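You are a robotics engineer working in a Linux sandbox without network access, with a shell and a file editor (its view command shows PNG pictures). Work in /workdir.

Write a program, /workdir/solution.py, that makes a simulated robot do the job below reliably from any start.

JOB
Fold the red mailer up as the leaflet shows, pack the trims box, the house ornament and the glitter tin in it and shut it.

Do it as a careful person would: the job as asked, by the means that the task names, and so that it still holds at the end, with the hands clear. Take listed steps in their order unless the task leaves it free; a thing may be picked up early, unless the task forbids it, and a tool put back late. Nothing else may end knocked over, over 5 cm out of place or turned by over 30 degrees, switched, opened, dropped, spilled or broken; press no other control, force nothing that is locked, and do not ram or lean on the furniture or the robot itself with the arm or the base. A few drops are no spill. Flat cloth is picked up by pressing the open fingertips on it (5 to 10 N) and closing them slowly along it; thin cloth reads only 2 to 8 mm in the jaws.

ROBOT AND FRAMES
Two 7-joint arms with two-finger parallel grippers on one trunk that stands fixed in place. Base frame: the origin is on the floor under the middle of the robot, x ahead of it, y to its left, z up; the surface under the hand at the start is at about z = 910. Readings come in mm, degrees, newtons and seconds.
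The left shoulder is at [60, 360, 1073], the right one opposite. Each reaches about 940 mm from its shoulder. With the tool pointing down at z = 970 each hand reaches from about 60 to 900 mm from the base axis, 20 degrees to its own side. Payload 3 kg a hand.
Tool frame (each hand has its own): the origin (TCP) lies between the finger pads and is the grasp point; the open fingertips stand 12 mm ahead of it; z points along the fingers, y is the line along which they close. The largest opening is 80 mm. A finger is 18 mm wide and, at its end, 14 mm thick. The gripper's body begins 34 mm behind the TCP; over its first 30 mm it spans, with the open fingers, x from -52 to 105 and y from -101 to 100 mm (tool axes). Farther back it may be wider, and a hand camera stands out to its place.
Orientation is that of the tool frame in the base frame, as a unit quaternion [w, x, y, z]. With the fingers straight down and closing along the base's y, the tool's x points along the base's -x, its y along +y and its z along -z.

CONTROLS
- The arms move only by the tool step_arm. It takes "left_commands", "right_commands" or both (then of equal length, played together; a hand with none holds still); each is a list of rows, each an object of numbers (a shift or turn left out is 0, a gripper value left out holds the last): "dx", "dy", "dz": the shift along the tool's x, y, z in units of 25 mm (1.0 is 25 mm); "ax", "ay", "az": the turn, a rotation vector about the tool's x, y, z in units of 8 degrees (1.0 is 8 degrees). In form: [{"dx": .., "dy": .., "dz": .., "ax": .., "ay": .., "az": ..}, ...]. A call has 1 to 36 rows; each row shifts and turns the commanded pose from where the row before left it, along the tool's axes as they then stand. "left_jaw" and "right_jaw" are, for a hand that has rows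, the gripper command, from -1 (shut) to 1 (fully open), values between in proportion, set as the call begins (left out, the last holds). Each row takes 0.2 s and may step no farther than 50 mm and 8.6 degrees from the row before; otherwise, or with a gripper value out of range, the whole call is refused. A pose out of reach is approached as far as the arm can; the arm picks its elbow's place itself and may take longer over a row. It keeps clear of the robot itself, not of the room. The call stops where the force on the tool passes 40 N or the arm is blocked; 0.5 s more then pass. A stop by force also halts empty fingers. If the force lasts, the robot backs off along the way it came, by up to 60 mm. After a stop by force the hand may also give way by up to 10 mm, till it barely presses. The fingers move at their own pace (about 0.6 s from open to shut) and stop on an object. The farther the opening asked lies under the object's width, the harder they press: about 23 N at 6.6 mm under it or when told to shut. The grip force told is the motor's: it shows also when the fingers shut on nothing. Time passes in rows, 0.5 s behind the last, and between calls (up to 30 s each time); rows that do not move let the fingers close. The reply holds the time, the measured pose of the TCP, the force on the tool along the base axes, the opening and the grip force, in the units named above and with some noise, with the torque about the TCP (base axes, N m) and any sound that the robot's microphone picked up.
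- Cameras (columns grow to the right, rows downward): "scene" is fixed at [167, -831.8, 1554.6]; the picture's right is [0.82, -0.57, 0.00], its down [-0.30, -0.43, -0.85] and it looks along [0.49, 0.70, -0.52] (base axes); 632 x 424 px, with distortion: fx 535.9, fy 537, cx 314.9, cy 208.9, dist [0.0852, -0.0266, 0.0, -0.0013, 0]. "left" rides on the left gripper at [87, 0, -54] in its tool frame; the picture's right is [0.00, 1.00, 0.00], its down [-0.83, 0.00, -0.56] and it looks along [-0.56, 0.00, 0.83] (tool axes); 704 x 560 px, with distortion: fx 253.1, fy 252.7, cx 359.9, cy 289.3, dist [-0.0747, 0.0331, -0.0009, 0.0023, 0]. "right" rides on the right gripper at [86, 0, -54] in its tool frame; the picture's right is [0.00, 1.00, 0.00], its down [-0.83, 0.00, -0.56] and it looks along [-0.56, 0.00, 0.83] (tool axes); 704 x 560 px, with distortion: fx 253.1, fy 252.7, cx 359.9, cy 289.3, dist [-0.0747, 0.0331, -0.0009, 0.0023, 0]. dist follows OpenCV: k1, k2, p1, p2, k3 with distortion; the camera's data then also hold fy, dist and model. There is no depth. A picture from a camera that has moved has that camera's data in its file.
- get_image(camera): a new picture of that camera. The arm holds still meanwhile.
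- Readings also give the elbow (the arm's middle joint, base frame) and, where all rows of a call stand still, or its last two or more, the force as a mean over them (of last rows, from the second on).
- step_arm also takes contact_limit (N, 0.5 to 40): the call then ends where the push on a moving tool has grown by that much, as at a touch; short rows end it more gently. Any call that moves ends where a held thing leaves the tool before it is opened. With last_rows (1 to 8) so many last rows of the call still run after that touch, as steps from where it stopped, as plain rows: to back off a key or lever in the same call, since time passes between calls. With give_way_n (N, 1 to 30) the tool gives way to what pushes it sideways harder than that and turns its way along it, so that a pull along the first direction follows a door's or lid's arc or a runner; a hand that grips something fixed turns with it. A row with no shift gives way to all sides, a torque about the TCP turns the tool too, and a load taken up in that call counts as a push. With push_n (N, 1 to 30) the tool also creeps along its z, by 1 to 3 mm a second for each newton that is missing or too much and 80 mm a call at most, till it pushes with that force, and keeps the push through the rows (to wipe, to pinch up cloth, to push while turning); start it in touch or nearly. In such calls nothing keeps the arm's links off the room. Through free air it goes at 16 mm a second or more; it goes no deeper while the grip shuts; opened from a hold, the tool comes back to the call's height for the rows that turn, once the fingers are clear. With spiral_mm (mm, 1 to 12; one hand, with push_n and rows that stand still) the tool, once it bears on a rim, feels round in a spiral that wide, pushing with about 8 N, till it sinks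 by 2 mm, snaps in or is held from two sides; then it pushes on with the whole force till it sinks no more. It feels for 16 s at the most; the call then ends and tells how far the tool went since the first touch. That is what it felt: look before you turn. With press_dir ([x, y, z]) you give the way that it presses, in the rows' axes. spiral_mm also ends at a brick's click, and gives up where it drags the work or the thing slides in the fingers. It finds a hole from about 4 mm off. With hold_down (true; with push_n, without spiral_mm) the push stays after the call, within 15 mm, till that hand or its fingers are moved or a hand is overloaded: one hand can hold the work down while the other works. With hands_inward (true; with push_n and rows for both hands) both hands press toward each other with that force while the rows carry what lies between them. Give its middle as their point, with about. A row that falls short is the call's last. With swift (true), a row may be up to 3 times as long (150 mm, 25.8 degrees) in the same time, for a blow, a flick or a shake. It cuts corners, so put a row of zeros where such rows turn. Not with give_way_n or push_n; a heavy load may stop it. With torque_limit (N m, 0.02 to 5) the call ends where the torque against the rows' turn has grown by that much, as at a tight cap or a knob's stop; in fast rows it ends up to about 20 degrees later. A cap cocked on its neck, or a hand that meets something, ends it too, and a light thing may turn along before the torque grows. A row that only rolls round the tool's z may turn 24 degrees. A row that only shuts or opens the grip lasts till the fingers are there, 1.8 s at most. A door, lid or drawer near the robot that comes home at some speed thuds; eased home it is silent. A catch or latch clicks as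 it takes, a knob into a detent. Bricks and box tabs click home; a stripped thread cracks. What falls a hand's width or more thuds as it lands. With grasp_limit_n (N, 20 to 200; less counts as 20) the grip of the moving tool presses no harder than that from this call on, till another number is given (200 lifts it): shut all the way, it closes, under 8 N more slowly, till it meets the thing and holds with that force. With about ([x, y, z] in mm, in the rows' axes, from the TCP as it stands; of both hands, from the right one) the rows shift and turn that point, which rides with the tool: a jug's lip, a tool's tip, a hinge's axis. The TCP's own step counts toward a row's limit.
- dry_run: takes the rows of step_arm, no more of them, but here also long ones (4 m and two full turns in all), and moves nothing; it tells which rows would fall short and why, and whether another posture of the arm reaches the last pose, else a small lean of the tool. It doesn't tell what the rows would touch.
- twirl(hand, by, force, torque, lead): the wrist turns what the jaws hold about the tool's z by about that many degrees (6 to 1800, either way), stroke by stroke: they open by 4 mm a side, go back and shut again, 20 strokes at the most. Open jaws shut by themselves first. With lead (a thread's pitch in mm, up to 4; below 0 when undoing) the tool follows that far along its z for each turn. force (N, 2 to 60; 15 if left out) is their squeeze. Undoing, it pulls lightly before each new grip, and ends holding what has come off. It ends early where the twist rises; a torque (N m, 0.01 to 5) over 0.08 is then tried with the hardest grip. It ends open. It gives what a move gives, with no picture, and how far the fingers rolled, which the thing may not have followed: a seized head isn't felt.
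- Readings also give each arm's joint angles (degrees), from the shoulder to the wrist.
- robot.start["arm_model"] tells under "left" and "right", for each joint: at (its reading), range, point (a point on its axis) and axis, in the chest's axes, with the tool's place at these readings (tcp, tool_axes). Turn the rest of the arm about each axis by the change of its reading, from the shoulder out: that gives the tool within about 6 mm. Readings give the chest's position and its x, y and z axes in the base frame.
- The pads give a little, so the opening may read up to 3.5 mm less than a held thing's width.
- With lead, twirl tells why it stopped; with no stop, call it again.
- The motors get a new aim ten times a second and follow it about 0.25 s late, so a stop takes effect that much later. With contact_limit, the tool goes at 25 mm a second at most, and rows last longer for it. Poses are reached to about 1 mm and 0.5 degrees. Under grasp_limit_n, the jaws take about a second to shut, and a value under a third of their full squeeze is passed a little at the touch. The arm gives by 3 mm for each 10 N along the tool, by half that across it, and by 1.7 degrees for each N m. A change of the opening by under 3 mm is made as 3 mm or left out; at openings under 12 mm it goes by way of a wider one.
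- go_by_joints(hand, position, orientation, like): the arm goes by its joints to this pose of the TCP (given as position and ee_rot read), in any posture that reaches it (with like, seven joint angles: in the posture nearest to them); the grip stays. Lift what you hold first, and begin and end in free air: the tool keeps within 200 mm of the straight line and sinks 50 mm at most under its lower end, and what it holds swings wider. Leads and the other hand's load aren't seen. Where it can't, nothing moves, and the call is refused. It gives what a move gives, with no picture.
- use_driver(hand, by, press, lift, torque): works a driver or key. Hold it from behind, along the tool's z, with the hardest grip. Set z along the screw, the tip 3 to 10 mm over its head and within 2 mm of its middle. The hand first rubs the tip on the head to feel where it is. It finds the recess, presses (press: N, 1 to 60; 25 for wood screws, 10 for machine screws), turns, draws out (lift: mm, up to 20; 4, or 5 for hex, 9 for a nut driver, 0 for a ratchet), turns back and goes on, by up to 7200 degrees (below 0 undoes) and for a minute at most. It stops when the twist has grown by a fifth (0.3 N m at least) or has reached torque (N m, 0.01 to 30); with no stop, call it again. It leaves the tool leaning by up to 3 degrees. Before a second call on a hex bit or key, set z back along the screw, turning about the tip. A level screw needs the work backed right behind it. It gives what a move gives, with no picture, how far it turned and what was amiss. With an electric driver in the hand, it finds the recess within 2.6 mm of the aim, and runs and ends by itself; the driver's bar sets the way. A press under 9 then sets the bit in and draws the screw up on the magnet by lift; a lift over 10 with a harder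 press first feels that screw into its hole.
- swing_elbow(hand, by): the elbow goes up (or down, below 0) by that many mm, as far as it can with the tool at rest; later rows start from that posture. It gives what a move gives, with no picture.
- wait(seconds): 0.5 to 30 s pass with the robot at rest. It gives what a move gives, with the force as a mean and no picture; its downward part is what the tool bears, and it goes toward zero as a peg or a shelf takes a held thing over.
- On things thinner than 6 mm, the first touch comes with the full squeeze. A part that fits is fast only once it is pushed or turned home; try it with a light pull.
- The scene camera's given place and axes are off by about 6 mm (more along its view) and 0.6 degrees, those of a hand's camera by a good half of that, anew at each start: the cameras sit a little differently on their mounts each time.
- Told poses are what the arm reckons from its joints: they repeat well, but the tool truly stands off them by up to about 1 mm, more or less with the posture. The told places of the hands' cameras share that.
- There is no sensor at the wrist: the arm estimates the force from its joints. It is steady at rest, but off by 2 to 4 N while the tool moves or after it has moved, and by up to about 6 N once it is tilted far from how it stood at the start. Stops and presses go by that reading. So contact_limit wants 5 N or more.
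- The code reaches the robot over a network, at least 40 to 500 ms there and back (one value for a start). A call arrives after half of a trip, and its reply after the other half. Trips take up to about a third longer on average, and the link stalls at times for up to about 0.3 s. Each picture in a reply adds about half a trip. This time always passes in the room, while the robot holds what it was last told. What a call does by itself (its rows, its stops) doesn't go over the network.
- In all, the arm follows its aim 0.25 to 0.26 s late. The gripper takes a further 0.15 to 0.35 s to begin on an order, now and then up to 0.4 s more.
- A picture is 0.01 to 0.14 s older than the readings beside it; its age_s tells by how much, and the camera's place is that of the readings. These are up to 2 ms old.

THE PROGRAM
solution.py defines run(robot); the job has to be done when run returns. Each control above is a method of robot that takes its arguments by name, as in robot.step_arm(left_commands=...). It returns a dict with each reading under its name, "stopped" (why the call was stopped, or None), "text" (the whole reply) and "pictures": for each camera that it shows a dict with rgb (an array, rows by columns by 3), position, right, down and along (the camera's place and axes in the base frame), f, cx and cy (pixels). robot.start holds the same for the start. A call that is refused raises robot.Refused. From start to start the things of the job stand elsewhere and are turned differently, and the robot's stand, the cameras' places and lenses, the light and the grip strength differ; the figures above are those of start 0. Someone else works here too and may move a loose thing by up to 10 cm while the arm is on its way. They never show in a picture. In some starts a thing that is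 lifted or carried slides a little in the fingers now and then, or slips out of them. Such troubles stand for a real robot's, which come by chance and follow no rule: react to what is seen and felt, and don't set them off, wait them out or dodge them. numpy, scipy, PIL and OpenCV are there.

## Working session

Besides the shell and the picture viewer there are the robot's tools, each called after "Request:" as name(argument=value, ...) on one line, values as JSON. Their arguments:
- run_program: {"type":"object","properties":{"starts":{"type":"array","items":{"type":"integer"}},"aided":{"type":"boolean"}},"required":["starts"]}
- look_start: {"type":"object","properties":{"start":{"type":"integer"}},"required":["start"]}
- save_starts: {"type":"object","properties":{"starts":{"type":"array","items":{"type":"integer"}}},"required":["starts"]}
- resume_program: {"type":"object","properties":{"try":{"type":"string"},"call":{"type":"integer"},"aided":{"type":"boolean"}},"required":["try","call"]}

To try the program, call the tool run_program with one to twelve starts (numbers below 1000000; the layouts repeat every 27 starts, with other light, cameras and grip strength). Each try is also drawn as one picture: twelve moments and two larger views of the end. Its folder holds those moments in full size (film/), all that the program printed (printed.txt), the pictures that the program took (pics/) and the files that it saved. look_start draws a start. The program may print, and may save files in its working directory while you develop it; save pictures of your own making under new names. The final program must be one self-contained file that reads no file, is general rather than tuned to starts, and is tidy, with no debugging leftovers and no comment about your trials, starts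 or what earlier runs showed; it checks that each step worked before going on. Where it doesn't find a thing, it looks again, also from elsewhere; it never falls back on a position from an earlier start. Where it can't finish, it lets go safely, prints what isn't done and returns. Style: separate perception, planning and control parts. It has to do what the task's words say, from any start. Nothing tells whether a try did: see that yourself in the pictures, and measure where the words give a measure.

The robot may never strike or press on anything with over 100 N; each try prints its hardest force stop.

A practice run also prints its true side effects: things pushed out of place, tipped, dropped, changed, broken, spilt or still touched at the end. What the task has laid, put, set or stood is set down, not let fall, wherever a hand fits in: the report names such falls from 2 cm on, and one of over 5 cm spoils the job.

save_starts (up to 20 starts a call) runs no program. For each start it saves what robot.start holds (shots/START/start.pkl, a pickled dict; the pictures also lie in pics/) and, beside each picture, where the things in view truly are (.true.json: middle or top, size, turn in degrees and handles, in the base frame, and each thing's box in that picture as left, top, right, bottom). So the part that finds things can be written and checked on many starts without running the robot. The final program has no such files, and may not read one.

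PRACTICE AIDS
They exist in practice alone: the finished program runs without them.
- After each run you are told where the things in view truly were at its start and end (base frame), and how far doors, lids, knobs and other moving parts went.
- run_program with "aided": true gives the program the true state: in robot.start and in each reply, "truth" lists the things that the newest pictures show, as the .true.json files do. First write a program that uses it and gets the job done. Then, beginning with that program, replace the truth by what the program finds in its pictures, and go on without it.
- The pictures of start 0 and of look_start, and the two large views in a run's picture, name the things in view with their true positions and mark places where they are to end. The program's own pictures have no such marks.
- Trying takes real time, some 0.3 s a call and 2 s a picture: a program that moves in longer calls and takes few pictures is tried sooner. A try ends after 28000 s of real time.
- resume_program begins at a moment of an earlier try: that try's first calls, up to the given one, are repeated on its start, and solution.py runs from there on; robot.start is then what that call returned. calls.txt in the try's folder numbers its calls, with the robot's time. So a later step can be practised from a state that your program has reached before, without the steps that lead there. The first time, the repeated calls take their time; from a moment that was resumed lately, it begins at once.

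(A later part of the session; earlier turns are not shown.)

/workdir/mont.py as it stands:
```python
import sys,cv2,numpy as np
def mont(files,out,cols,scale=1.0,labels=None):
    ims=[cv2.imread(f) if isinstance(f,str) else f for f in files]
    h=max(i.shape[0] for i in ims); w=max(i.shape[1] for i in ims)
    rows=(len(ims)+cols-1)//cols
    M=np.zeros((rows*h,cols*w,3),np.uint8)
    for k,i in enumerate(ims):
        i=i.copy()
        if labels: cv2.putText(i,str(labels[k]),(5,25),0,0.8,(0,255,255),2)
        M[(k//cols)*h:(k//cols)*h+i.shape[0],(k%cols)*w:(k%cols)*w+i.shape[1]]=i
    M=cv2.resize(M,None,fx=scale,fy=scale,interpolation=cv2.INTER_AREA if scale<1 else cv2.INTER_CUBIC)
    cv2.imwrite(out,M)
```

```bash
cd /workdir; ls -R runs/003_start0; cut -c1-600 runs/003_start0/printed.txt; cat runs/003_start0/calls.txt | cut -c1-300
```

```text
runs/003_start0:
calls.txt
film
film.png
pics
printed.txt
solution.py

runs/003_start0/film:
00_0s.png
01_0s.png
02_7s.png
03_7s.png
04_7s.png
05_14s.png
06_14s.png
07_14s.png
08_14s.png
09_14s.png
10_15s.png
11_15s.png

runs/003_start0/pics:
000_left.json
000_left.png
000_right.json
000_right.png
000_scene.json
000_scene.png
002_left.json
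002_left.png
004_left.json
004_left.png
007_left.json
007_left.png
009_left.json
009_left.png
011_right.json
011_right.png
014_scene.json
014_scene.png
/workdir/runs/003_start0 ['Refused', 'start']
dict_keys(['stopped', 'text', 't', 'left_position', 'left_ee_rot', 'left_force', 'left_wrist_torque', 'left_gripper_width', 'left_finger_force', 'left_joint angles', 'left_elbow', 'right_position', 'right_ee_rot', 'right_force', 'right_wrist_torque', 'right_gripper_width', 'right_finger_force', 'right_joint angles', 'right_elbow', 'chest position', 'chest axes', 'truth', 'pictures', 'arm_model'])
[{'name': 'red mailer', 'centre': [593.0, 109.0, 911.0], 'size': [196.0, 108.0, 3.0], 'yaw': -66.0, 'tilt': 0, 'foot_top_z': [910.0, 913.0]}, {'name': 'trims box', 'centre': [669.0, -227.0, 919.0], 'size': [50.0, 80.0, 18.0], 'yaw': 82.0, 'tilt': 0, 'foot_top_z': [910.0, 928.0]}, {'name': 'red mailer inside', 'top': [596.0, 110.0, 913.0], 'size': [152.0, 81.0], 'yaw': -66.0}, {'name': 'house ornament', 'centre': [480.0, -78.0, 919.0], 'size': [50.0, 75.0, 18.0], 'yaw': -33.0, 'tilt': 0, 'foot_top_z': [910.0, 928.0]}, {'name': 'glitter tin', 'centre': [473.0, -224.0, 919.0], 'size': [52.0, 52.0
left [640, 130, 1200] -> [640.7, 129.6, 1198.6] [-0.216, 0.0, 0.976, 0.0] None 1.8 [] 0.5790915489196777
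t: 1.8
left_position: [640.7, 129.6, 1198.6]
left_ee_rot: [-0.216, 0.0, 0.976, 0.0]
left_force: [1.9, 0.2, -1.0]
left_wrist_torque: [-0.17, 0.28, 0.08]
left_gripper_width: 79.9
left_finger_force: 0.1
left_joint angles: [14.8, 40.1, 8.1, 38.4, 4.7, 124.9, 24.0]
left_elbow: [314.1, 281.0, 1261.9]
right_position: [613.2, -295.2, 1167.2]
right_ee_rot: [0.0, 0.001, 1.0, 0.0]
right_force: [-0.9, -0.8, 0.0]
right_wrist_torque: [-0.01, -0.19, -0.04]
right_gripper_width: 79.9
right_finger_force: 0.0
right_joint angles: [4.8, -1.2, 1.9, 105.6, 0.0, 75.5, 6.8]
right_elbow: [136.0, -351.0, 1391.1]
left joints allow a turn about the tool's z of: [240.0, -100.0]
chest position: [0.5, -0.1, 1073.0]
chest axes: [[1.0, 0.0, -0.0005], [0.0, 1.0, 0.0002], [0.0005, -0.0002, 1.0]]
dict_keys(['stopped', 'text', 't', 'left_position', 'left_ee_rot', 'left_force', 'left_wrist_torque', 'left_gripper_width', 'left_finger_force', 'left_joint angles', 'left_elbow', 'right_position', 'right_ee_rot', 'right_force', 'right_wrist_torque', 'right_gripper_width', 'right_finger_force', 'right_joint angles', 'right_elbow', "left joints allow a turn about the tool's z of", 'chest position', 'chest axes', 'truth', 'pictures'])
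dict_keys(['stopped', 'text', 'taken', 'truth', 'pictures'])
taken
[{'name': 'red mailer', 'centre': [593.0, 109.0, 911.0], 'size': [196.0, 108.0, 3.0], 'yaw': -66.0, 'tilt': 0, 'foot_top_z': [910.0, 913.0]}, {'name': 'trims box', 'centre': [669.0, -227.0, 919.0], 'size': [50.0, 80.0, 18.0], 'yaw': 82.0, 'tilt': 0, 'foot_top_z': [910.0, 928.0]}, {'name': 'red mailer inside', 'top': [596.0, 110.0, 913.0], 'size': [152.0, 81.0], 'yaw': -66.0}, {'name': 'house ornament', 'centre': [480.0, -78.0, 919.0], 'size': [50.0, 75.0, 18.0], 'yaw': -33.0, 'tilt': 0, 'foot_top_z': [910.0, 928.0]}, {'name': 'glitter tin', 'centre': [473.0, -224.0, 919.0], 'size': [52.0, 52.0
left [560, 110, 1020] -> [559.5, 110.6, 1021.7] [-0.214, -0.205, 0.954, -0.046] None 4.4 [] 0.7114994525909424
left [720, 180, 1020] -> [719.4, 179.2, 1020.4] [-0.211, -0.203, 0.955, -0.042] None 6.8 [] 0.6249003410339355
left [600, 250, 1000] -> [600.3, 250.2, 998.7] [-0.209, -0.202, 0.956, -0.048] None 9.1 [] 0.5841460227966309
right [750, -330, 1120] -> [749.5, -329.0, 1120.1] [0.214, 0.084, 0.973, -0.019] None 11.4 [] 0.6023144721984863
left [600, 300, 1200] -> [599.9, 300.9, 1200.0] [0.002, 0.002, 1.0, -0.003] None 14.1 [] 0.681220531463623
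[{'name': 'red mailer', 'centre': [593.0, 109.0, 911.0], 'size': [196.0, 108.0, 3.0], 'yaw': -66.0, 'tilt': 0, 'foot_top_z': [910.0, 913.0]}, {'name': 'trims box', 'centre': [669.0, -227.0, 919.0], 'size': [50.0, 80.0, 18.0], 'yaw': 82.0, 'tilt': 0, 'foot_top_z': [910.0, 928.0]}, {'name': 'red mailer inside', 'top': [596.0, 110.0, 913.0], 'size': [152.0, 81.0], 'yaw': -66.0}, {'name': 'house ornament', 'centre': [480.0, -78.0, 919.0], 'size': [50.0, 75.0, 18.0], 'yaw': -33.0, 'tilt': 0, 'foot_top_z': [910.0, 928.0]}, {'name': 'glitter tin', 'centre': [473.0, -224.0, 919.0], 'size': [52.0, 52.0
1 1.8 s step_arm
2 2.1 s get_image
3 4.4 s step_arm
4 4.8 s get_image
5 6.8 s step_arm
6 7.2 s get_image
7 9.1 s step_arm
8 9.4 s get_image
9 11.4 s step_arm
10 11.8 s get_image
11 14.1 s step_arm
12 14.4 s get_image
```

```bash
cd /workdir; python3 -c "
from mont import *
d='runs/003_start0/pics/'
mont([d+'002_left.png',d+'004_left.png',d+'007_left.png',d+'009_left.png'],'view/a.png',2,1.0)
i=cv2.imread(d+'011_right.png')[::-1,::-1]; cv2.imwrite('view/b.png',cv2.resize(i,None,fx=2,fy=2,interpolation=cv2.INTER_CUBIC))
"
```

```text
(no output)
```

View /workdir/view/a.png

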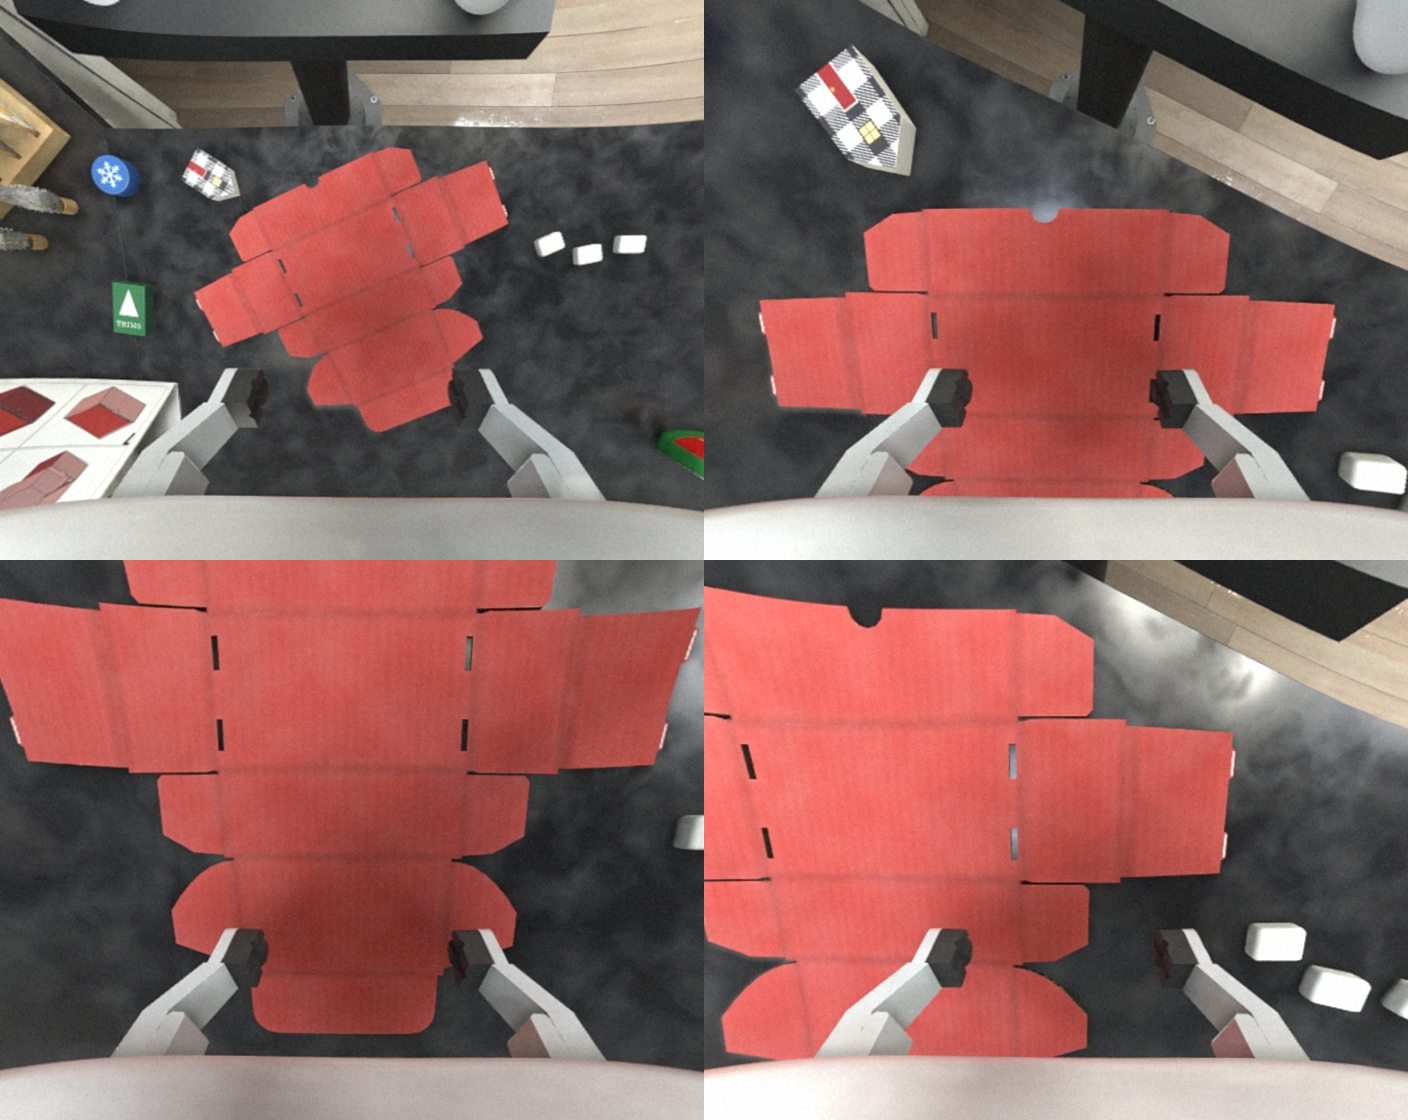

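View /workdir/view/b.png

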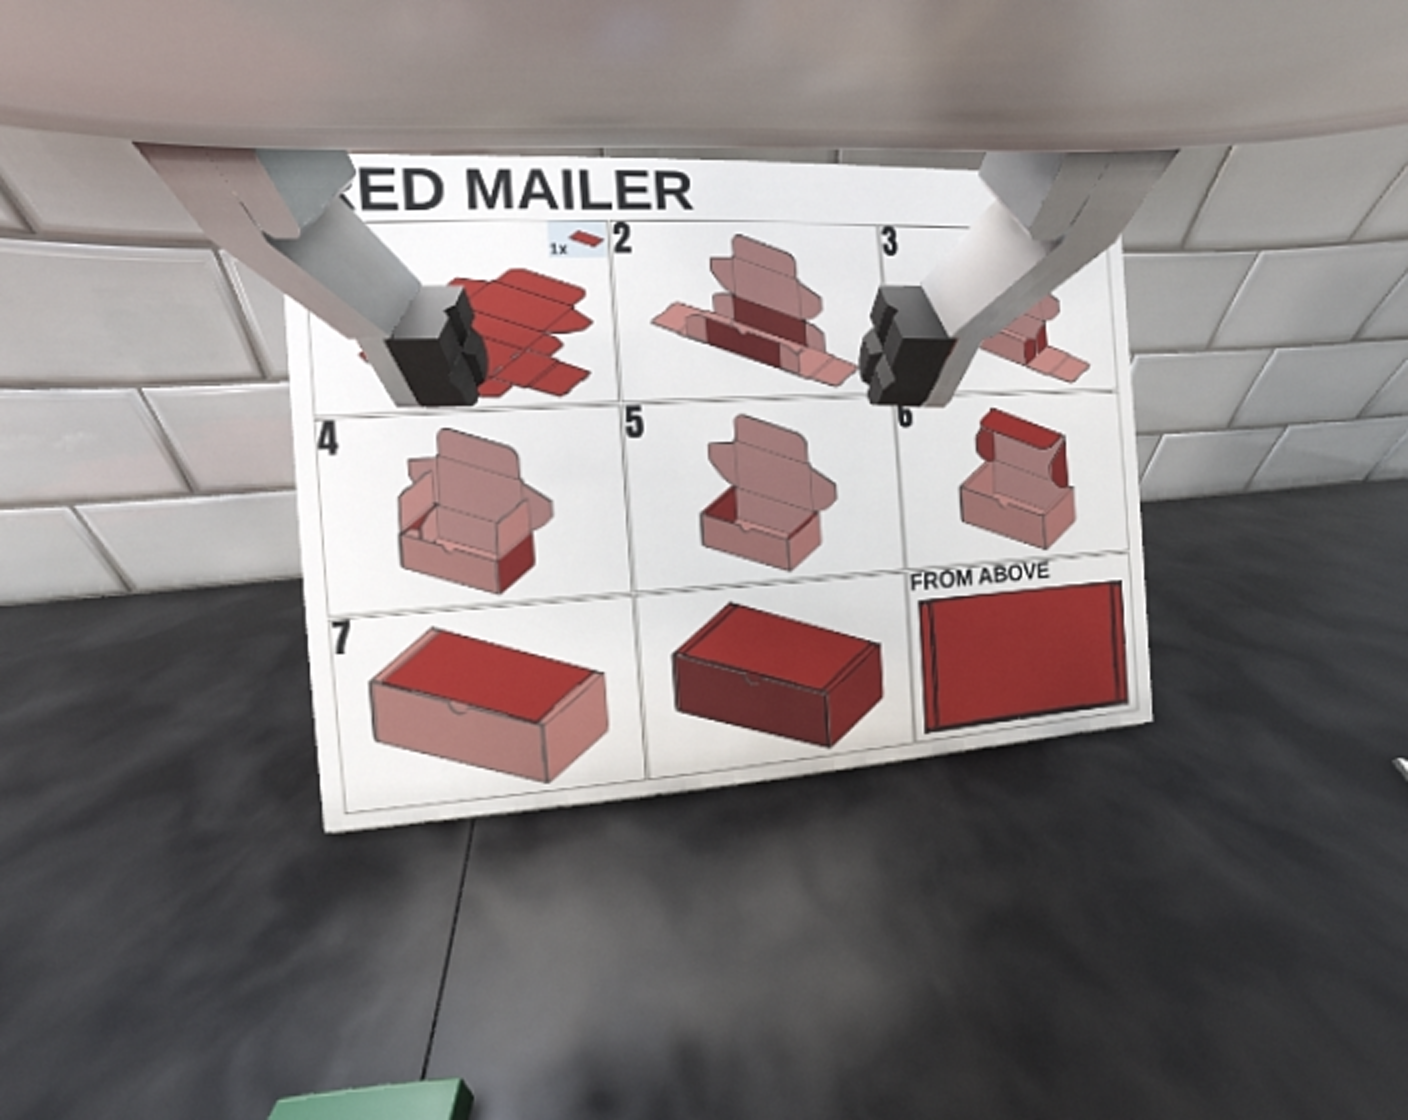

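```bash
cd /workdir; cat > dv.py <<'E'
import json,cv2,numpy as np
from mont import mont
def load(path):
    p=json.load(open(path+'.json')); p={k:(np.array(v,float) if isinstance(v,list) else v) for k,v in p.items()}
    p['rgb']=cv2.imread(path+'.png')[:,:,::-1].copy(); return p
def project(p,P):
    d=np.asarray(P,float)-p['position']
    z=d@p['along']; z=np.where(z>1,z,np.nan); x=d@p['right']/z; y=d@p['down']/z
    k1,k2,p1,p2,k3=p['dist']; r2=x*x+y*y; g=1+k1*r2+k2*r2*r2+k3*r2**3
    xd=x*g+2*p1*x*y+p2*(r2+2*x*x); yd=y*g+p1*(r2+2*y*y)+2*p2*x*y
    return np.stack([p['cx']+p['f']*xd,p['cy']+p['fy']*yd],-1)
def ortho(p,c,yaw,ur,vr,z,s=2):
    u=np.arange(ur[0]*s,ur[1]*s)/s; v=np.arange(vr[1]*s,vr[0]*s,-1)/s
    U,V=np.meshgrid(u,v); a=np.radians(yaw)
    P=np.stack([c[0]+U*np.cos(a)-V*np.sin(a),c[1]+U*np.sin(a)+V*np.cos(a),np.full(U.shape,z)],-1)
    m=np.nan_to_num(project(p,P),nan=-1).astype(np.float32)
    return cv2.remap(p['rgb'],m[...,0],m[...,1],cv2.INTER_CUBIC)[:,:,::-1].copy()
def grid(im,ur,vr,s,step=20):
    for u in range(int(np.ceil(ur[0]/step))*step,ur[1],step):
        x=int((u-ur[0])*s); im[::4,x]=(255,255,0); cv2.putText(im,str(u),(x+1,12),0,0.4,(0,255,255),1)
    for v in range(int(np.ceil(vr[0]/step))*step+step,vr[1],step):
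        y=int((vr[1]-v)*s); im[y,::4]=(255,255,0); cv2.putText(im,str(v),(0,y-2),0,0.4,(0,255,255),1)
    return im
E
python3 -c "
from dv import *
d='runs/003_start0/pics/'
ur=(-260,260);vr=(-140,300)
a=ortho(load(d+'004_left'),(593,109),-66.2,ur,(-140,60),913,3)
b=ortho(load(d+'007_left'),(593,109),-66.2,ur,(-60,300),913,3)
cv2.imwrite('view/a.png',np.vstack([grid(b,ur,(-60,300),3),grid(a,ur,(-140,60),3)]))
"
python3 - <<'E'
import json,numpy as np,collections
A=collections.defaultdict(list)
for s in range(27):
    T={}
    for c in ['scene','left','right']:
        for t in json.load(open(f'/workdir/shots/{s}/pics/000_{c}.true.json'))['things']: T[t['name']]=t
    m=T['red mailer'];a=np.radians(m['yaw']);R=np.array([[np.cos(a),-np.sin(a)],[np.sin(a),np.cos(a)]])
    f=lambda p:R.T@(np.array(p[:2])-m['centre'][:2])
    for n,t in T.items():
        if 'pivot' in t: A[n].append(np.r_[f(t['pivot']),f(t['centre']),f(t['handles'][0]) if 'handles' in t else [0,0]])
        elif 'top' in t and 'mailer' in n: A[n].append(f(t['top']))
        elif 'mailer' not in n: A['*'+n].append(np.r_[t['centre'],t['size']])
for n,v in A.items(): print(n,len(v),np.round(np.mean(v,0),1), np.round(np.min(v,0)[:2]) if n[0]=='*' else '', np.round(np.max(v,0)[:2]) if n[0]=='*' else '')
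E
```

```text
*trims box 27 [ 747.4 -168.   919.    50.    80.    18. ] [ 603. -287.] [853. -54.]
red mailer inside 27 [0.1 4.1]  
*house ornament 27 [ 564.  -183.6  919.    50.    75.    18. ] [ 480. -289.] [814. -57.]
*glitter tin 27 [ 676.1 -169.6  919.    52.    52.    18. ] [ 473. -327.] [870.  35.]
*snowy tree 27 [ 609.6 -346.   957.    36.    36.    95. ] [ 515. -460.] [ 718. -257.]
*blue window gable 22 [ 544.6 -416.1  975.    88.     6.   118. ] [ 481. -480.] [ 631. -379.]
*red door gable 24 [ 512.4 -395.8  975.    88.     6.   118. ] [ 452. -500.] [ 602. -350.]
red mailer left back ear 13 [ -94.9   88.7 -118.8   86.6 -136.7   83.1]  
red mailer left lid wing 8 [ -86.7  173.  -111.7  174.5 -137.7  184.6]  
red mailer left outer wall 18 [-9.830e+01  0.000e+00 -1.325e+02 -1.000e-01  0.000e+00  0.000e+00]  
*window wall 25 [ 477.6 -361.6  949.    96.     6.    66. ] [ 422. -470.] [ 542. -290.]
red mailer left wall top 18 [-1.663e+02 -1.000e-01 -1.699e+02 -0.000e+00  0.000e+00  0.000e+00]  
red mailer back wall 7 [ 0.2 54.1  0.5 88.3  0.   0. ]  
red mailer lid 5 [  0.4 122.1   0.7 174.6   0.    0. ]  
red mailer left front ear 18 [ -94.9  -88.8 -118.9  -86.6 -136.9  -82.7]  
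red mailer left inner wall 12 [-1.731e+02 -2.000e-01 -2.065e+02 -0.000e+00 -2.324e+02 -1.000e-01]  
red mailer front wall 11 [  0.2 -54.2  -0.1 -87.9   0.    0. ]  
*dishwasher tablet 4 [623.8 387.5 917.   36.   26.   14. ] [570. 310.] [670. 460.]
*wall holder 19 [ 508.1 -369.2  919.   116.   165.    18. ] [ 487. -435.] [ 587. -335.]
red mailer right back ear 2 [ 94.9  88.4 119.6  86.3 137.4  82.6]  
red mailer right lid wing 1 [ 87.5 172.6 112.4 173.8 138.6 184. ]  
red mailer right inner wall 5 [1.732e+02 4.000e-01 2.066e+02 1.000e-01 2.323e+02 3.000e-01]  
red mailer right front ear 4 [ 94.9 -88.7 119.1 -86.5 136.9 -82.6]  
red mailer right outer wall 3 [ 98.4  -0.3 132.5  -0.3   0.    0. ]  
red mailer right wall top 3 [166.   -0.6 169.7  -0.5   0.    0. ]  
*church base 1 [ 438. -533.  951.  240.  150.   82.] [ 438. -533.] [ 438. -533.]
red mailer tuck flap 2 [  1.  226.5   1.  257.6   1.5 279.9]  
```

View /workdir/view/a.png

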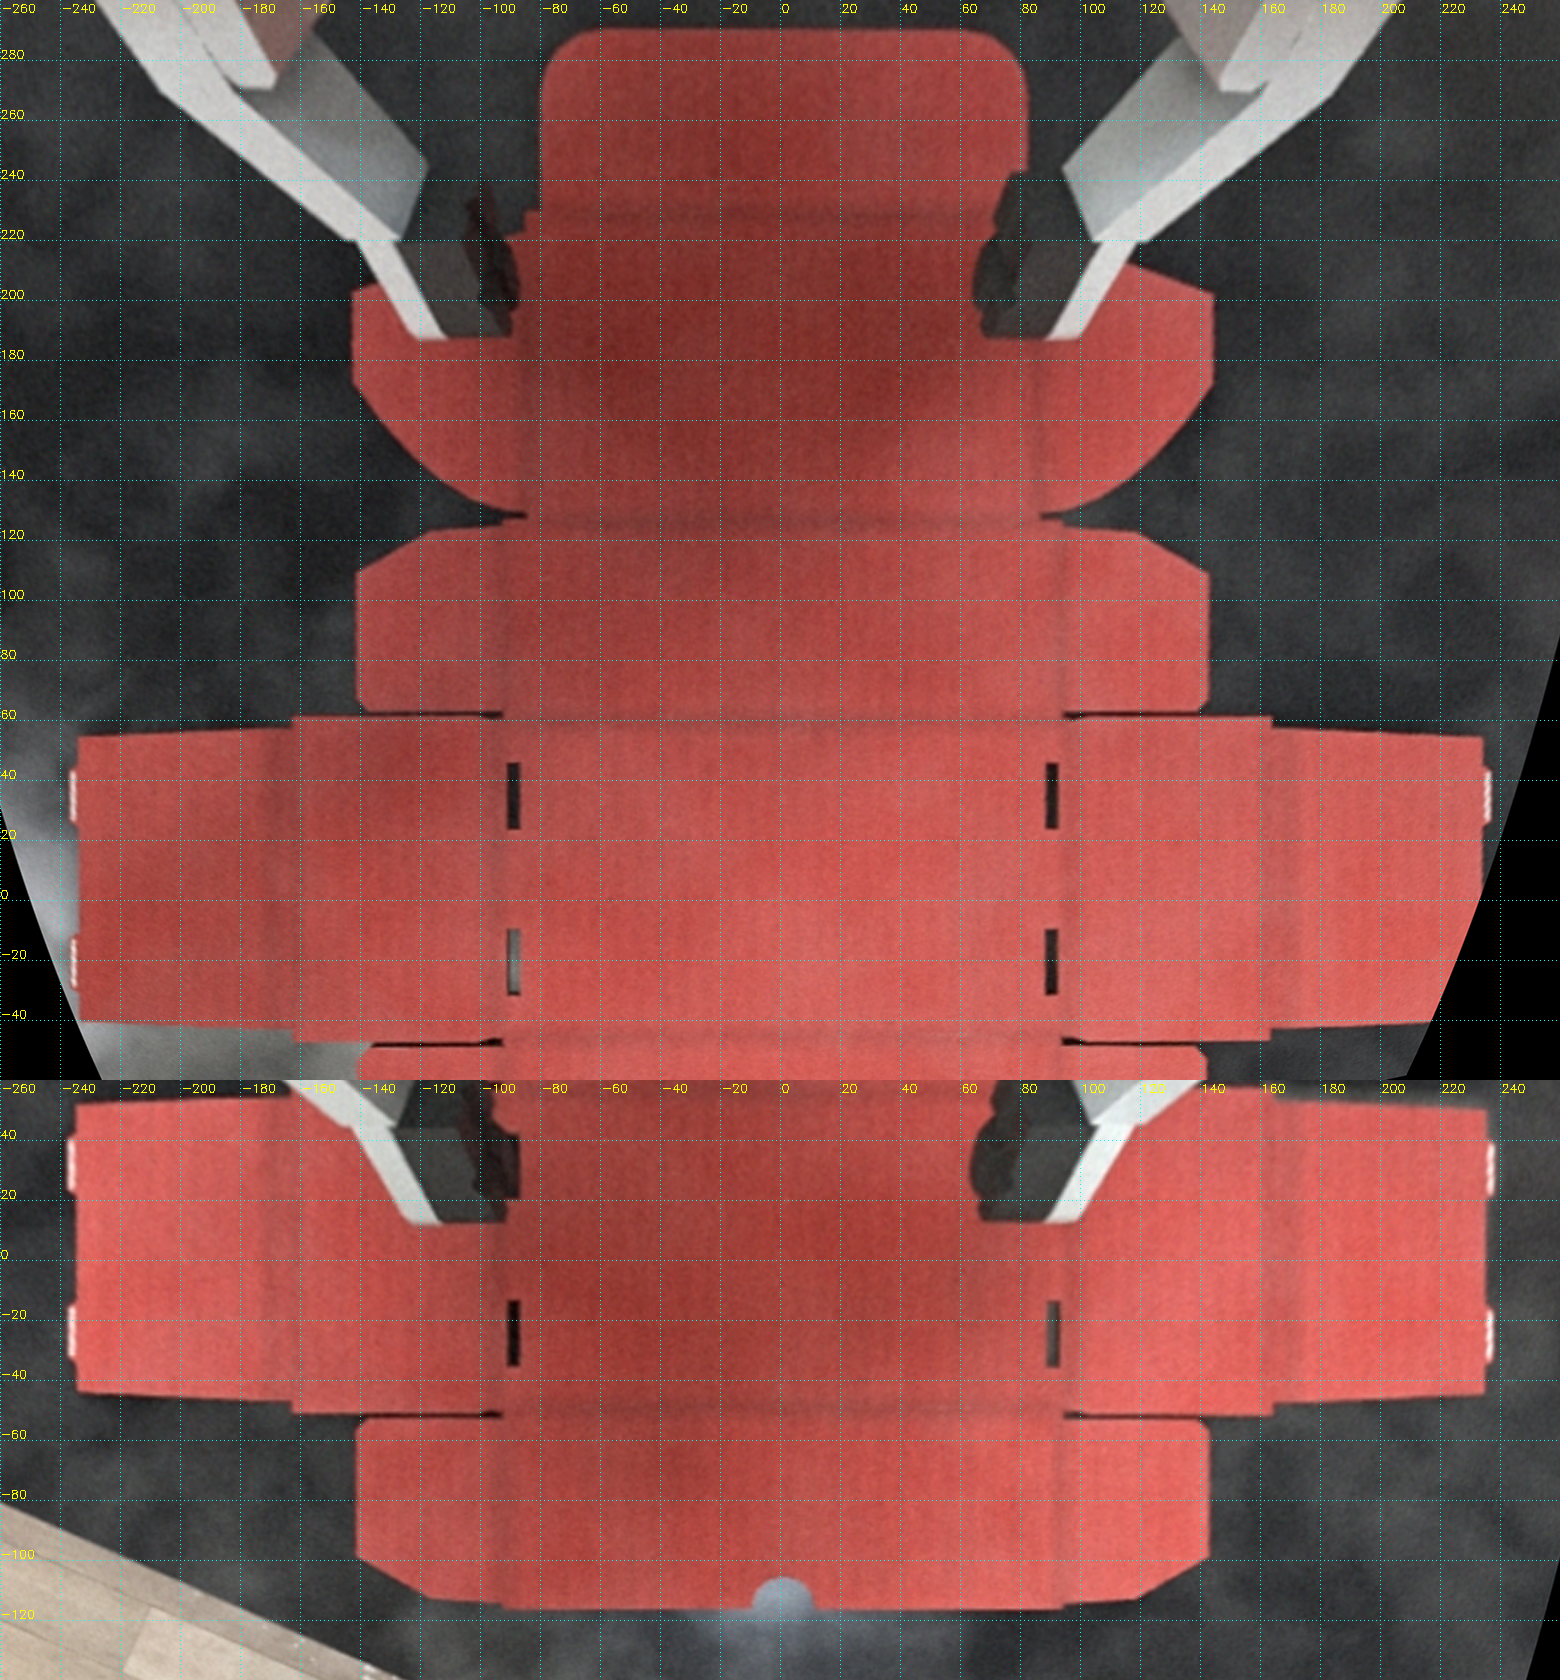

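```bash
cd /workdir; cat > lib.py <<'E'
import numpy as np, time, json, pickle, os, sys
from scipy.spatial.transform import Rotation as Rot
np.set_printoptions(precision=1,suppress=True,linewidth=200)
A=lambda *a: np.array(a,float)
def q2R(q): return Rot.from_quat([q[1],q[2],q[3],q[0]]).as_matrix()
def rot(axis,deg): 
    axis=np.asarray(axis,float); return Rot.from_rotvec(axis/np.linalg.norm(axis)*np.radians(deg)).as_matrix()
Rx=lambda a:rot([1,0,0],a); Ry=lambda a:rot([0,1,0],a); Rz=lambda a:rot([0,0,1],a)
DOWN=np.diag([-1.,1,-1])
def T(p=(0,0,0),R=np.eye(3)):
    M=np.eye(4); M[:3,:3]=R; M[:3,3]=p; return M
def inv(M): return T(-M[:3,:3].T@M[:3,3],M[:3,:3].T)
def ang(Ra,Rb): return np.degrees(np.linalg.norm(Rot.from_matrix(Ra.T@Rb).as_rotvec()))
def interp(a,b,step=40,turn=7.5):
    rv=Rot.from_matrix(a[:3,:3].T@b[:3,:3]).as_rotvec(); d=b[:3,3]-a[:3,3]
    n=int(max(1,np.ceil(np.linalg.norm(d)/step-1e-6),np.ceil(np.degrees(np.linalg.norm(rv))/turn-1e-6)))
    return [T(a[:3,3]+d*k/n,a[:3,:3]@Rot.from_rotvec(rv*k/n).as_matrix()) for k in range(1,n+1)]
def row(a,b):
    d=a[:3,:3].T@(b[:3,3]-a[:3,3])/25; r=np.degrees(Rot.from_matrix(a[:3,:3].T@b[:3,:3]).as_rotvec())/8
    return dict(zip(['dx','dy','dz','ax','ay','az'],map(float,np.r_[d,r])))
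class Bot:
    def __init__(s,robot):
        s.r=robot; s.s=robot.start; s.cmd={h:s.pose(h) for h in ('left','right')}; s.tr={}; s.note(s.s); s.n=0
    def note(s,r):
        for t in r.get('truth') or []: s.tr[t['name']]=t
        s.last=r.get('truth') or []
    def pose(s,h): return T(s.s[h+'_position'],q2R(s.s[h+'_ee_rot']))
    def force(s,h): return np.array(s.s[h+'_force'])
    def go(s,left=None,right=None,step=40,turn=7.5,jl=None,jr=None,say=None,sync=False,**o):
        P={}
        for h,w in (('left',left),('right',right)):
            if w is None: continue
            if isinstance(w,np.ndarray) and w.ndim==2: w=[w]
            cur=s.cmd[h]; P[h]=[]
            for x in w: P[h]+=interp(cur,x,step,turn); cur=x
        n=max(map(len,P.values()))
        for h in P: P[h]+= [P[h][-1]]*(n-len(P[h]))
        for i in range(0,n,36):
            kw=dict(o)
            for h in P:
                seq=[s.cmd[h]]+P[h][i:i+36]; kw[h+'_commands']=[row(a,b) for a,b in zip(seq,seq[1:])]; s.cmd[h]=seq[-1]
            if jl is not None: kw['left_jaw']=jl/40-1
            if jr is not None: kw['right_jaw']=jr/40-1
            s.s=s.r.step_arm(**kw); s.note(s.s); s.n+=1
            extra=[l for l in s.s['text'].split('\n') if not l.startswith(('t:','left_','right_','chest','left joints','right joints','truth'))]
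            if say is not None or s.s['stopped'] or extra:
                print(f"#{s.n} t={s.s['t']} {say}",*[f"{h[0]} p{s.pose(h)[:3,3]} e{s.pose(h)[:3,3]-s.cmd[h][:3,3]} {ang(s.pose(h)[:3,:3],s.cmd[h][:3,:3]):.1f} F{s.force(h)} w{s.s[h+'_gripper_width']}" for h in P],s.s['stopped'] or '',*extra)
            if s.s['stopped'] or sync:
                for h in P: s.cmd[h]=s.pose(h)
                if s.s['stopped']: break
        return s.s['stopped']
    def pic(s,cam):
        r=s.r.get_image(camera=cam); s.note(r); s.n+=1; return r['pictures'][cam]
    def mailer(s):
        m=s.tr['red mailer']; return T([m['centre'][0],m['centre'][1],910],Rz(m['yaw']))
    def angles(s):
        print('   ',{t['name'][11:]:t['now'] for t in s.last if 'now' in t and 'mailer' in t['name']},[(t['centre'],t['yaw'],t['tilt']) for t in s.last if t['name']=='red mailer'])
def tool(tip,z,x,at=(0,0,12)):
    """tool pose with point `at` (tool frame) at tip, z along z, x near x"""
    z=np.array(z,float); z/=np.linalg.norm(z); x=np.array(x,float); x-=z*(x@z); x/=np.linalg.norm(x)
    R=np.c_[x,np.cross(z,x),z]; return T(np.array(tip,float)-R@np.array(at,float),R)
def up(M,d): return T([0,0,d])@M
E
cat > solution.py <<'E'
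import sys; sys.path.insert(0,'/workdir')
from lib import *
def run(robot):
    b=Bot(robot); M=b.mailer(); b.angles()
    # holder on the left inner wall, fingers along v
    H=M@tool([-195,0,3],[0,0,-1],[-1,0,0])
    P=M@tool([0,-135,0],[0,0,-1],[0,-1,0],at=(-9,0,12))
    P=M@tool([40,-128,0],[0,0,-1],[0,-1,0],at=(-9,0,12))
    b.go(left=up(H,60),say='above')
    b.go(left=up(H,60),say='still')
    b.go(left=up(H,8),say='near')
    b.go(left=up(H,8),say='still')
    b.go(left=up(H,-5),step=2,contact_limit=6,say='touch')
    b.go(left=[b.cmd['left']]*3,say='still')
    b.go(left=[b.cmd['left']]*6,push_n=20,hold_down=True,say='press')
    b.go(right=up(P,60),jr=0,say='above')
    b.go(right=up(P,8),say='near')
    b.go(right=up(P,-5),step=2,contact_limit=6,say='touch')
    b.go(right=up(b.cmd['right'],1),say='off')
    b.go(right=[b.cmd['right']]*3,say='still')
    b.go(right=T(M[:3,1]*15)@b.cmd['right'],step=1,contact_limit=6,say='edge')
    b.go(right=[b.cmd['right']]*3,say='still'); b.pic('scene'); b.angles(); b.pic('right'); b.angles()
    for k in range(8):
        b.go(right=T(M[:3,1]*(0.5+0.4*k)+[0,0,3])@b.cmd['right'],step=2,say='lift'); b.angles()
    b.pic('scene'); b.angles(); b.pic('right'); b.angles()
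    print(b.s['text'])
E
```

```text
(no output)
```

Request:
run_program(starts=[2], aided=true)

```text
start 2: the program ran to its end; ended at 44 s after 26 calls; force stops 0; side effects: mailer left inner is still touched; picture: runs/004_start2/film.png
truly, at the start (base frame, mm): red mailer middle [630.0, 126.0, 911.0], turned -92.0 degrees; trims box middle [798.0, -95.0, 919.0], turned 25.0 degrees; red mailer inside top [634.0, 126.0, 913.0], turned -92.0 degrees; house ornament middle [500.0, -160.0, 919.0], turned -166.0 degrees; glitter tin middle [640.0, -185.0, 919.0], turned -36.0 degrees; red door gable middle [502.0, -350.0, 975.0], turned -135.0 degrees; window wall middle [442.0, -290.0, 949.0], turned -135.0 degrees; window wall middle [472.0, -320.0, 949.0], turned -135.0 degrees; snowy tree middle [565.0, -257.0, 957.0], turned -90.0 degrees; blue window gable middle [531.0, -380.0, 975.0], turned -135.0 degrees; red mailer left front ear middle [546.0, 248.0, 911.0], turned to -0.0 degrees (shut 90.0, open 0.0); red mailer front wall middle [542.0, 129.0, 911.0], turned to 0.0 degrees (shut 90.0, open 0.0); snowy tree middle [618.0, -310.0, 957.0], turned -90.0 degrees; red mailer left outer wall middle [633.0, 259.0, 911.0], turned to -0.0 degrees (shut 90.0, open 0.0); wall holder middle [487.0, -335.0, 919.0], turned -135.0 degrees; red mailer left wall top middle [634.0, 296.0, 911.0], turned to 0.0 degrees (shut 90.0, open 0.0)
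truly, at the end (base frame, mm): red mailer middle [634.0, 127.0, 912.0], turned -91.0 degrees; trims box middle [798.0, -95.0, 919.0], turned 25.0 degrees; red mailer inside top [638.0, 126.0, 913.0], turned -91.0 degrees; house ornament middle [500.0, -160.0, 919.0], turned -166.0 degrees; glitter tin middle [640.0, -185.0, 919.0], turned -36.0 degrees; red mailer left inner wall middle [637.0, 333.0, 911.0], turned to 0.6 degrees (shut 90.0, open 0.0); red mailer left wall top middle [636.0, 296.0, 911.0], turned to -0.6 degrees (shut 90.0, open 0.0); red mailer front wall middle [546.0, 128.0, 912.0], turned to 0.7 degrees (shut 90.0, open 0.0); red mailer left outer wall middle [636.0, 259.0, 912.0], turned to -0.0 degrees (shut 90.0, open 0.0); red mailer right front ear middle [546.0, 9.0, 912.0], turned to 0.0 degrees (shut 90.0, open 0.0); red mailer left back ear middle [722.0, 244.0, 912.0], turned to 0.0 degrees (shut 90.0, open 0.0); red mailer left front ear middle [549.0, 246.0, 912.0], turned to -0.0 degrees (shut 90.0, open 0.0); dishwasher tablet middle [620.0, 460.0, 917.0], turned -66.0 degrees; red mailer right outer wall middle [632.0, -6.0, 912.0], turned to 0.0 degrees (shut 90.0, open 0.0); dishwasher start button middle [462.0, 132.0, 791.0], slid to -0.0 (shut 0.0, open 2.0); red mailer right wall top middle [632.0, -43.0, 912.0], turned to -0.0 degrees (shut 90.0, open 0.0)
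truly, parts that move: red mailer left front ear turns from 90 (shut) to 0 (open) degrees: -0 at the start, -0 to -0 on the way, -0 at the end; red mailer front wall turns from 90 (shut) to 0 (open) degrees: 0 at the start, 0 to 0.8 on the way, 0.7 at the end; red mailer left outer wall turns from 90 (shut) to 0 (open) degrees: -0 at the start, -0 to -0 on the way, -0 at the end; red mailer left wall top turns from 90 (shut) to 0 (open) degrees: 0 at the start, -0.6 to 0 on the way, -0.6 at the end; red mailer left inner wall turns from 90 (shut) to 0 (open) degrees: 0 at the start, 0 to 0.6 on the way, 0.6 at the end; red mailer left back ear turns from 90 (shut) to 0 (open) degrees: 0 at the start, 0 to 0 on the way, 0 at the end; red mailer left lid wing turns from 90 (shut) to 0 (open) degrees: 0 at the start, 0 to 0 on the way, 0 at the end; red mailer back wall turns from 90 (shut) to 0 (open) degrees: -0 at the start, -0 to -0 on the way, -0 at the end
, 'left outer wall': -0.0, 'right front ear': 0.0, 'left back ear': 0.0, 'left front ear': -0.0, 'right outer wall': 0.0, 'right wall top': -0.0} [([634.0, 127.0, 912.0], -91.0, 0)]
#22 t=38.9 lift r p[511.5  89.9 940.3] e[-0.6  0.4 -0.5] 0.0 F[-0.6  0.1  0.6] w0.0 
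    {'left inner wall': 0.6, 'left wall top': -0.6, 'front wall': 0.8, 'left outer wall': -0.0, 'right front ear': 0.0, 'left back ear': 0.0, 'left front ear': -0.0, 'right outer wall': 0.0, 'right wall top': -0.0} [([634.0, 127.0, 912.0], -91.0, 0)]
#23 t=40.5 lift r p[514.9  89.3 944.1] e[-0.1 -0.1  0.3] 0.0 F[-1.   0.5  0.2] w0.0 
    {'left inner wall': 0.6, 'left wall top': -0.6, 'front wall': 0.7, 'left outer wall': -0.0, 'right front ear': 0.0, 'left back ear': 0.0, 'left front ear': -0.0, 'right outer wall': 0.0, 'right wall top': -0.0} [([634.0, 127.0, 912.0], -91.0, 0)]
#24 t=42.0 lift r p[518.2  89.1 946.8] e[-0.1 -0.2  0. ] 0.1 F[-1.   0.6  0. ] w0.0 
    {'left inner wall': 0.6, 'left wall top': -0.6, 'front wall': 0.7, 'left outer wall': -0.0, 'right front ear': 0.0, 'left back ear': 0.0, 'left front ear': -0.0, 'right outer wall': 0.0, 'right wall top': -0.0} [([634.0, 127.0, 912.0], -91.0, 0)]
    {'left inner wall': 0.6, 'left wall top': -0.6, 'front wall': 0.7, 'left outer wall': -0.0, 'right front ear': 0.0, 'left back ear': 0.0, 'left front ear': -0.0, 'right outer wall': 0.0, 'right wall top': -0.0} [([634.0, 127.0, 912.0], -91.0, 0)]
    {'left inner wall': 0.6, 'left wall top': -0.6, 'front wall': 0.7, 'left outer wall': -0.0, 'right front ear': 0.0, 'left back ear': 0.0, 'left front ear': -0.0, 'right outer wall': 0.0, 'right wall top': -0.0} [([634.0, 127.0, 912.0], -91.0, 0)]
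t: 42.0
left_position: [638.1, 321.5, 925.4]
left_ee_rot: [0.001, 0.715, 0.7, 0.0]
left_force: [-2.9, 2.0, 19.6]
left_still pressing with: 20
left_wrist_torque: [-0.17, 0.06, 0.42]
left_gripper_width: 79.8
left_finger_force: 0.0
left_joint angles: [4.7, 16.2, -1.0, 120.3, 0.6, 43.4, -87.9]
left_elbow: [226.9, 348.0, 1354.0]
right_position: [518.2, 89.1, 946.8]
right_ee_rot: [-0.004, 0.016, 1.0, -0.002]
right_force: [-1.0, 0.6, 0.0]
right_wrist_torque: [-0.14, -0.16, 0.03]
right_gripper_width: 0.0
right_finger_force: 20.0
right_joint angles: [25.5, 25.4, 21.0, 104.4, -11.0, 52.6, 53.2]
right_elbow: [233.2, -244.9, 1325.1]
right joints allow a turn about the tool's z of: [70.0, -290.0]
chest position: [-0.4, -0.1, 1073.0]
chest axes: [[1.0, 0.0, 0.0004], [0.0, 1.0, 0.0002], [-0.0004, -0.0002, 1.0]]
```

```bash
cd /workdir; cat > last.sh <<'E'
d=$(ls -d /workdir/runs/* | sort -V | tail -1); echo $d; cut -c1-${1:-260} $d/printed.txt
E
sh last.sh
```

```text
/workdir/runs/004_start2
    {'left front ear': -0.0, 'front wall': 0.0, 'left outer wall': -0.0, 'left wall top': 0.0} [([630.0, 126.0, 911.0], -92.0, 0)]
#1 t=3.4 above l p[635.9 321.5 985.6] e[-0.9  0.6  0.6] 0.4 F[ 0.1  1.4 -0.3] w80.0 
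#2 t=4.5 still l p[635.8 321.4 985.5] e[-1.   0.5  0.5] 0.2 F[-0.5  0.6  0.6] w80.0 
#3 t=5.9 near l p[636.3 321.2 933.6] e[-0.5  0.3  0.6] 0.2 F[-2.1 -0.1  0.2] w80.0 
#4 t=7.0 still l p[636.3 321.2 933.5] e[-0.5  0.3  0.5] 0.2 F[-1.8 -0.1 -0.4] w80.0 
#5 t=9.3 touch l p[636.6 321.2 925.7] e[-0.2  0.3  5.7] 0.2 F[-1.   1.7  1.7] w80.0 stopped in row 7 (left hand): the force on the tool changed by as much as was asked; the commanded pose now lies on the row's line, as far along as the tool got stopped in row 
#6 t=10.9 still l p[636.6 321.2 925.7] e[0. 0. 0.] 0.0 F[-1.1  1.8  1.6] w80.0 
#7 t=13.1 press l p[636.8 321.2 925.4] e[ 0.2  0.  -0.3] 0.1 F[-8.3  2.4 19.3] w79.8 
#8 t=16.8 above r p[491.8  90.5 982.8] e[ 0.1 -0.3  0.8] 0.3 F[-0.9  0.  -0.1] w0.0 
#9 t=18.2 near r p[492.2  90.7 931.1] e[ 0.5 -0.1  1.1] 0.3 F[0.5 1.1 1. ] w0.0 
#10 t=20.6 touch r p[491.5  89.8 922.5] e[-0.2 -1.   5.5] 0.3 F[1.2 0.7 1.2] w0.0 stopped in row 7 (right hand): the force on the tool changed by as much as was asked; the commanded pose now lies on the row's line, as far along as the tool got stopped in row 7
#11 t=22.5 off r p[492.2  90.8 922.5] e[ 0.7  1.  -1. ] 0.0 F[0.8 0.7 1. ] w0.0 
#12 t=24.0 still r p[491.7  90.6 922.6] e[ 0.2  0.8 -0.9] 0.0 F[0.9 0.7 0.8] w0.0 
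#13 t=28.0 edge r p[503.1  89.8 922.8] e[-3.4  0.5 -0.7] 0.2 F[0.1 0.8 1.1] w0.0 stopped in row 15 (right hand): the force on the tool changed by as much as was asked; the commanded pose now lies on the row's line, as far along as the tool got stopped in row 1
#14 t=29.5 still r p[502.9  89.9 922.7] e[-0.2  0.1 -0.1] 0.0 F[0.  0.7 1.1] w0.0 
    {'left inner wall': 0.6, 'left wall top': -0.6, 'front wall': 0.0, 'left outer wall': -0.0, 'right front ear': 0.0, 'left back ear': 0.0, 'left front ear': -0.0, 'right outer wall': 0.0, 'right wall top': -0.0, 'left lid wing': 0.0} [([634.0, 127.0, 912.0]
    {'left inner wall': 0.6, 'left wall top': -0.6, 'front wall': 0.0, 'left outer wall': -0.0, 'right front ear': 0.0, 'left back ear': 0.0, 'left front ear': -0.0, 'right outer wall': 0.0, 'right wall top': -0.0} [([634.0, 127.0, 912.0], -91.0, 0)]
#17 t=32.2 lift r p[503.6  90.6 925. ] e[ 0.   0.8 -0.8] 0.0 F[-1.5  0.3  0.6] w0.0 
    {'left inner wall': 0.6, 'left wall top': -0.6, 'front wall': 0.8, 'left outer wall': -0.0, 'right front ear': 0.0, 'left back ear': 0.0, 'left front ear': -0.0, 'right outer wall': 0.0, 'right wall top': -0.0} [([634.0, 127.0, 912.0], -91.0, 0)]
#18 t=33.5 lift r p[504.7  90.1 928.5] e[ 0.2  0.3 -0.3] 0.0 F[0.4 0.8 0.2] w0.0 
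    {'left inner wall': 0.6, 'left wall top': -0.6, 'front wall': 0.8, 'left outer wall': -0.0, 'right front ear': 0.0, 'left back ear': 0.0, 'left front ear': -0.0, 'right outer wall': 0.0, 'right wall top': -0.0} [([634.0, 127.0, 912.0], -91.0, 0)]
#19 t=34.9 lift r p[505.5  89.7 931.7] e[-0.3 -0.  -0.1] 0.0 F[ 0.2  0.4 -0.2] w0.0 
    {'left inner wall': 0.6, 'left wall top': -0.6, 'front wall': 0.8, 'left outer wall': -0.0, 'right front ear': 0.0, 'left back ear': 0.0, 'left front ear': -0.0, 'right outer wall': 0.0, 'right wall top': -0.0} [([634.0, 127.0, 912.0], -91.0, 0)]
#20 t=36.2 lift r p[507.   89.6 934.6] e[-0.5 -0.  -0.2] 0.0 F[-0.5 -0.2  0.2] w0.0 
    {'left inner wall': 0.6, 'left wall top': -0.6, 'front wall': 0.8, 'left outer wall': -0.0, 'right front ear': 0.0, 'left back ear': 0.0, 'left front ear': -0.0, 'right outer wall': 0.0, 'right wall top': -0.0} [([634.0, 127.0, 912.0], -91.0, 0)]
#21 t=37.5 lift r p[509.4  89.9 937.3] e[-0.2  0.3 -0.5] 0.1 F[-0.3 -0.1  0.5] w0.0 
    {'left inner wall': 0.6, 'left wall top': -0.6, 'front wall': 0.8, 'left outer wall': -0.0, 'right front ear': 0.0, 'left back ear': 0.0, 'left front ear': -0.0, 'right outer wall': 0.0, 'right wall top': -0.0} [([634.0, 127.0, 912.0], -91.0, 0)]
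#22 t=38.9 lift r p[511.5  89.9 940.3] e[-0.6  0.4 -0.5] 0.0 F[-0.6  0.1  0.6] w0.0 
    {'left inner wall': 0.6, 'left wall top': -0.6, 'front wall': 0.8, 'left outer wall': -0.0, 'right front ear': 0.0, 'left back ear': 0.0, 'left front ear': -0.0, 'right outer wall': 0.0, 'right wall top': -0.0} [([634.0, 127.0, 912.0], -91.0, 0)]
#23 t=40.5 lift r p[514.9  89.3 944.1] e[-0.1 -0.1  0.3] 0.0 F[-1.   0.5  0.2] w0.0 
    {'left inner wall': 0.6, 'left wall top': -0.6, 'front wall': 0.7, 'left outer wall': -0.0, 'right front ear': 0.0, 'left back ear': 0.0, 'left front ear': -0.0, 'right outer wall': 0.0, 'right wall top': -0.0} [([634.0, 127.0, 912.0], -91.0, 0)]
#24 t=42.0 lift r p[518.2  89.1 946.8] e[-0.1 -0.2  0. ] 0.1 F[-1.   0.6  0. ] w0.0 
    {'left inner wall': 0.6, 'left wall top': -0.6, 'front wall': 0.7, 'left outer wall': -0.0, 'right front ear': 0.0, 'left back ear': 0.0, 'left front ear': -0.0, 'right outer wall': 0.0, 'right wall top': -0.0} [([634.0, 127.0, 912.0], -91.0, 0)]
    {'left inner wall': 0.6, 'left wall top': -0.6, 'front wall': 0.7, 'left outer wall': -0.0, 'right front ear': 0.0, 'left back ear': 0.0, 'left front ear': -0.0, 'right outer wall': 0.0, 'right wall top': -0.0} [([634.0, 127.0, 912.0], -91.0, 0)]
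    {'left inner wall': 0.6, 'left wall top': -0.6, 'front wall': 0.7, 'left outer wall': -0.0, 'right front ear': 0.0, 'left back ear': 0.0, 'left front ear': -0.0, 'right outer wall': 0.0, 'right wall top': -0.0} [([634.0, 127.0, 912.0], -91.0, 0)]
t: 42.0
left_position: [638.1, 321.5, 925.4]
left_ee_rot: [0.001, 0.715, 0.7, 0.0]
left_force: [-2.9, 2.0, 19.6]
left_still pressing with: 20
left_wrist_torque: [-0.17, 0.06, 0.42]
left_gripper_width: 79.8
left_finger_force: 0.0
left_joint angles: [4.7, 16.2, -1.0, 120.3, 0.6, 43.4, -87.9]
left_elbow: [226.9, 348.0, 1354.0]
right_position: [518.2, 89.1, 946.8]
right_ee_rot: [-0.004, 0.016, 1.0, -0.002]
right_force: [-1.0, 0.6, 0.0]
right_wrist_torque: [-0.14, -0.16, 0.03]
right_gripper_width: 0.0
right_finger_force: 20.0
right_joint angles: [25.5, 25.4, 21.0, 104.4, -11.0, 52.6, 53.2]
right_elbow: [233.2, -244.9, 1325.1]
right joints allow a turn about the tool's z of: [70.0, -290.0]
chest position: [-0.4, -0.1, 1073.0]
chest axes: [[1.0, 0.0, 0.0004], [0.0, 1.0, 0.0002], [-0.0004, -0.0002, 1.0]]
```

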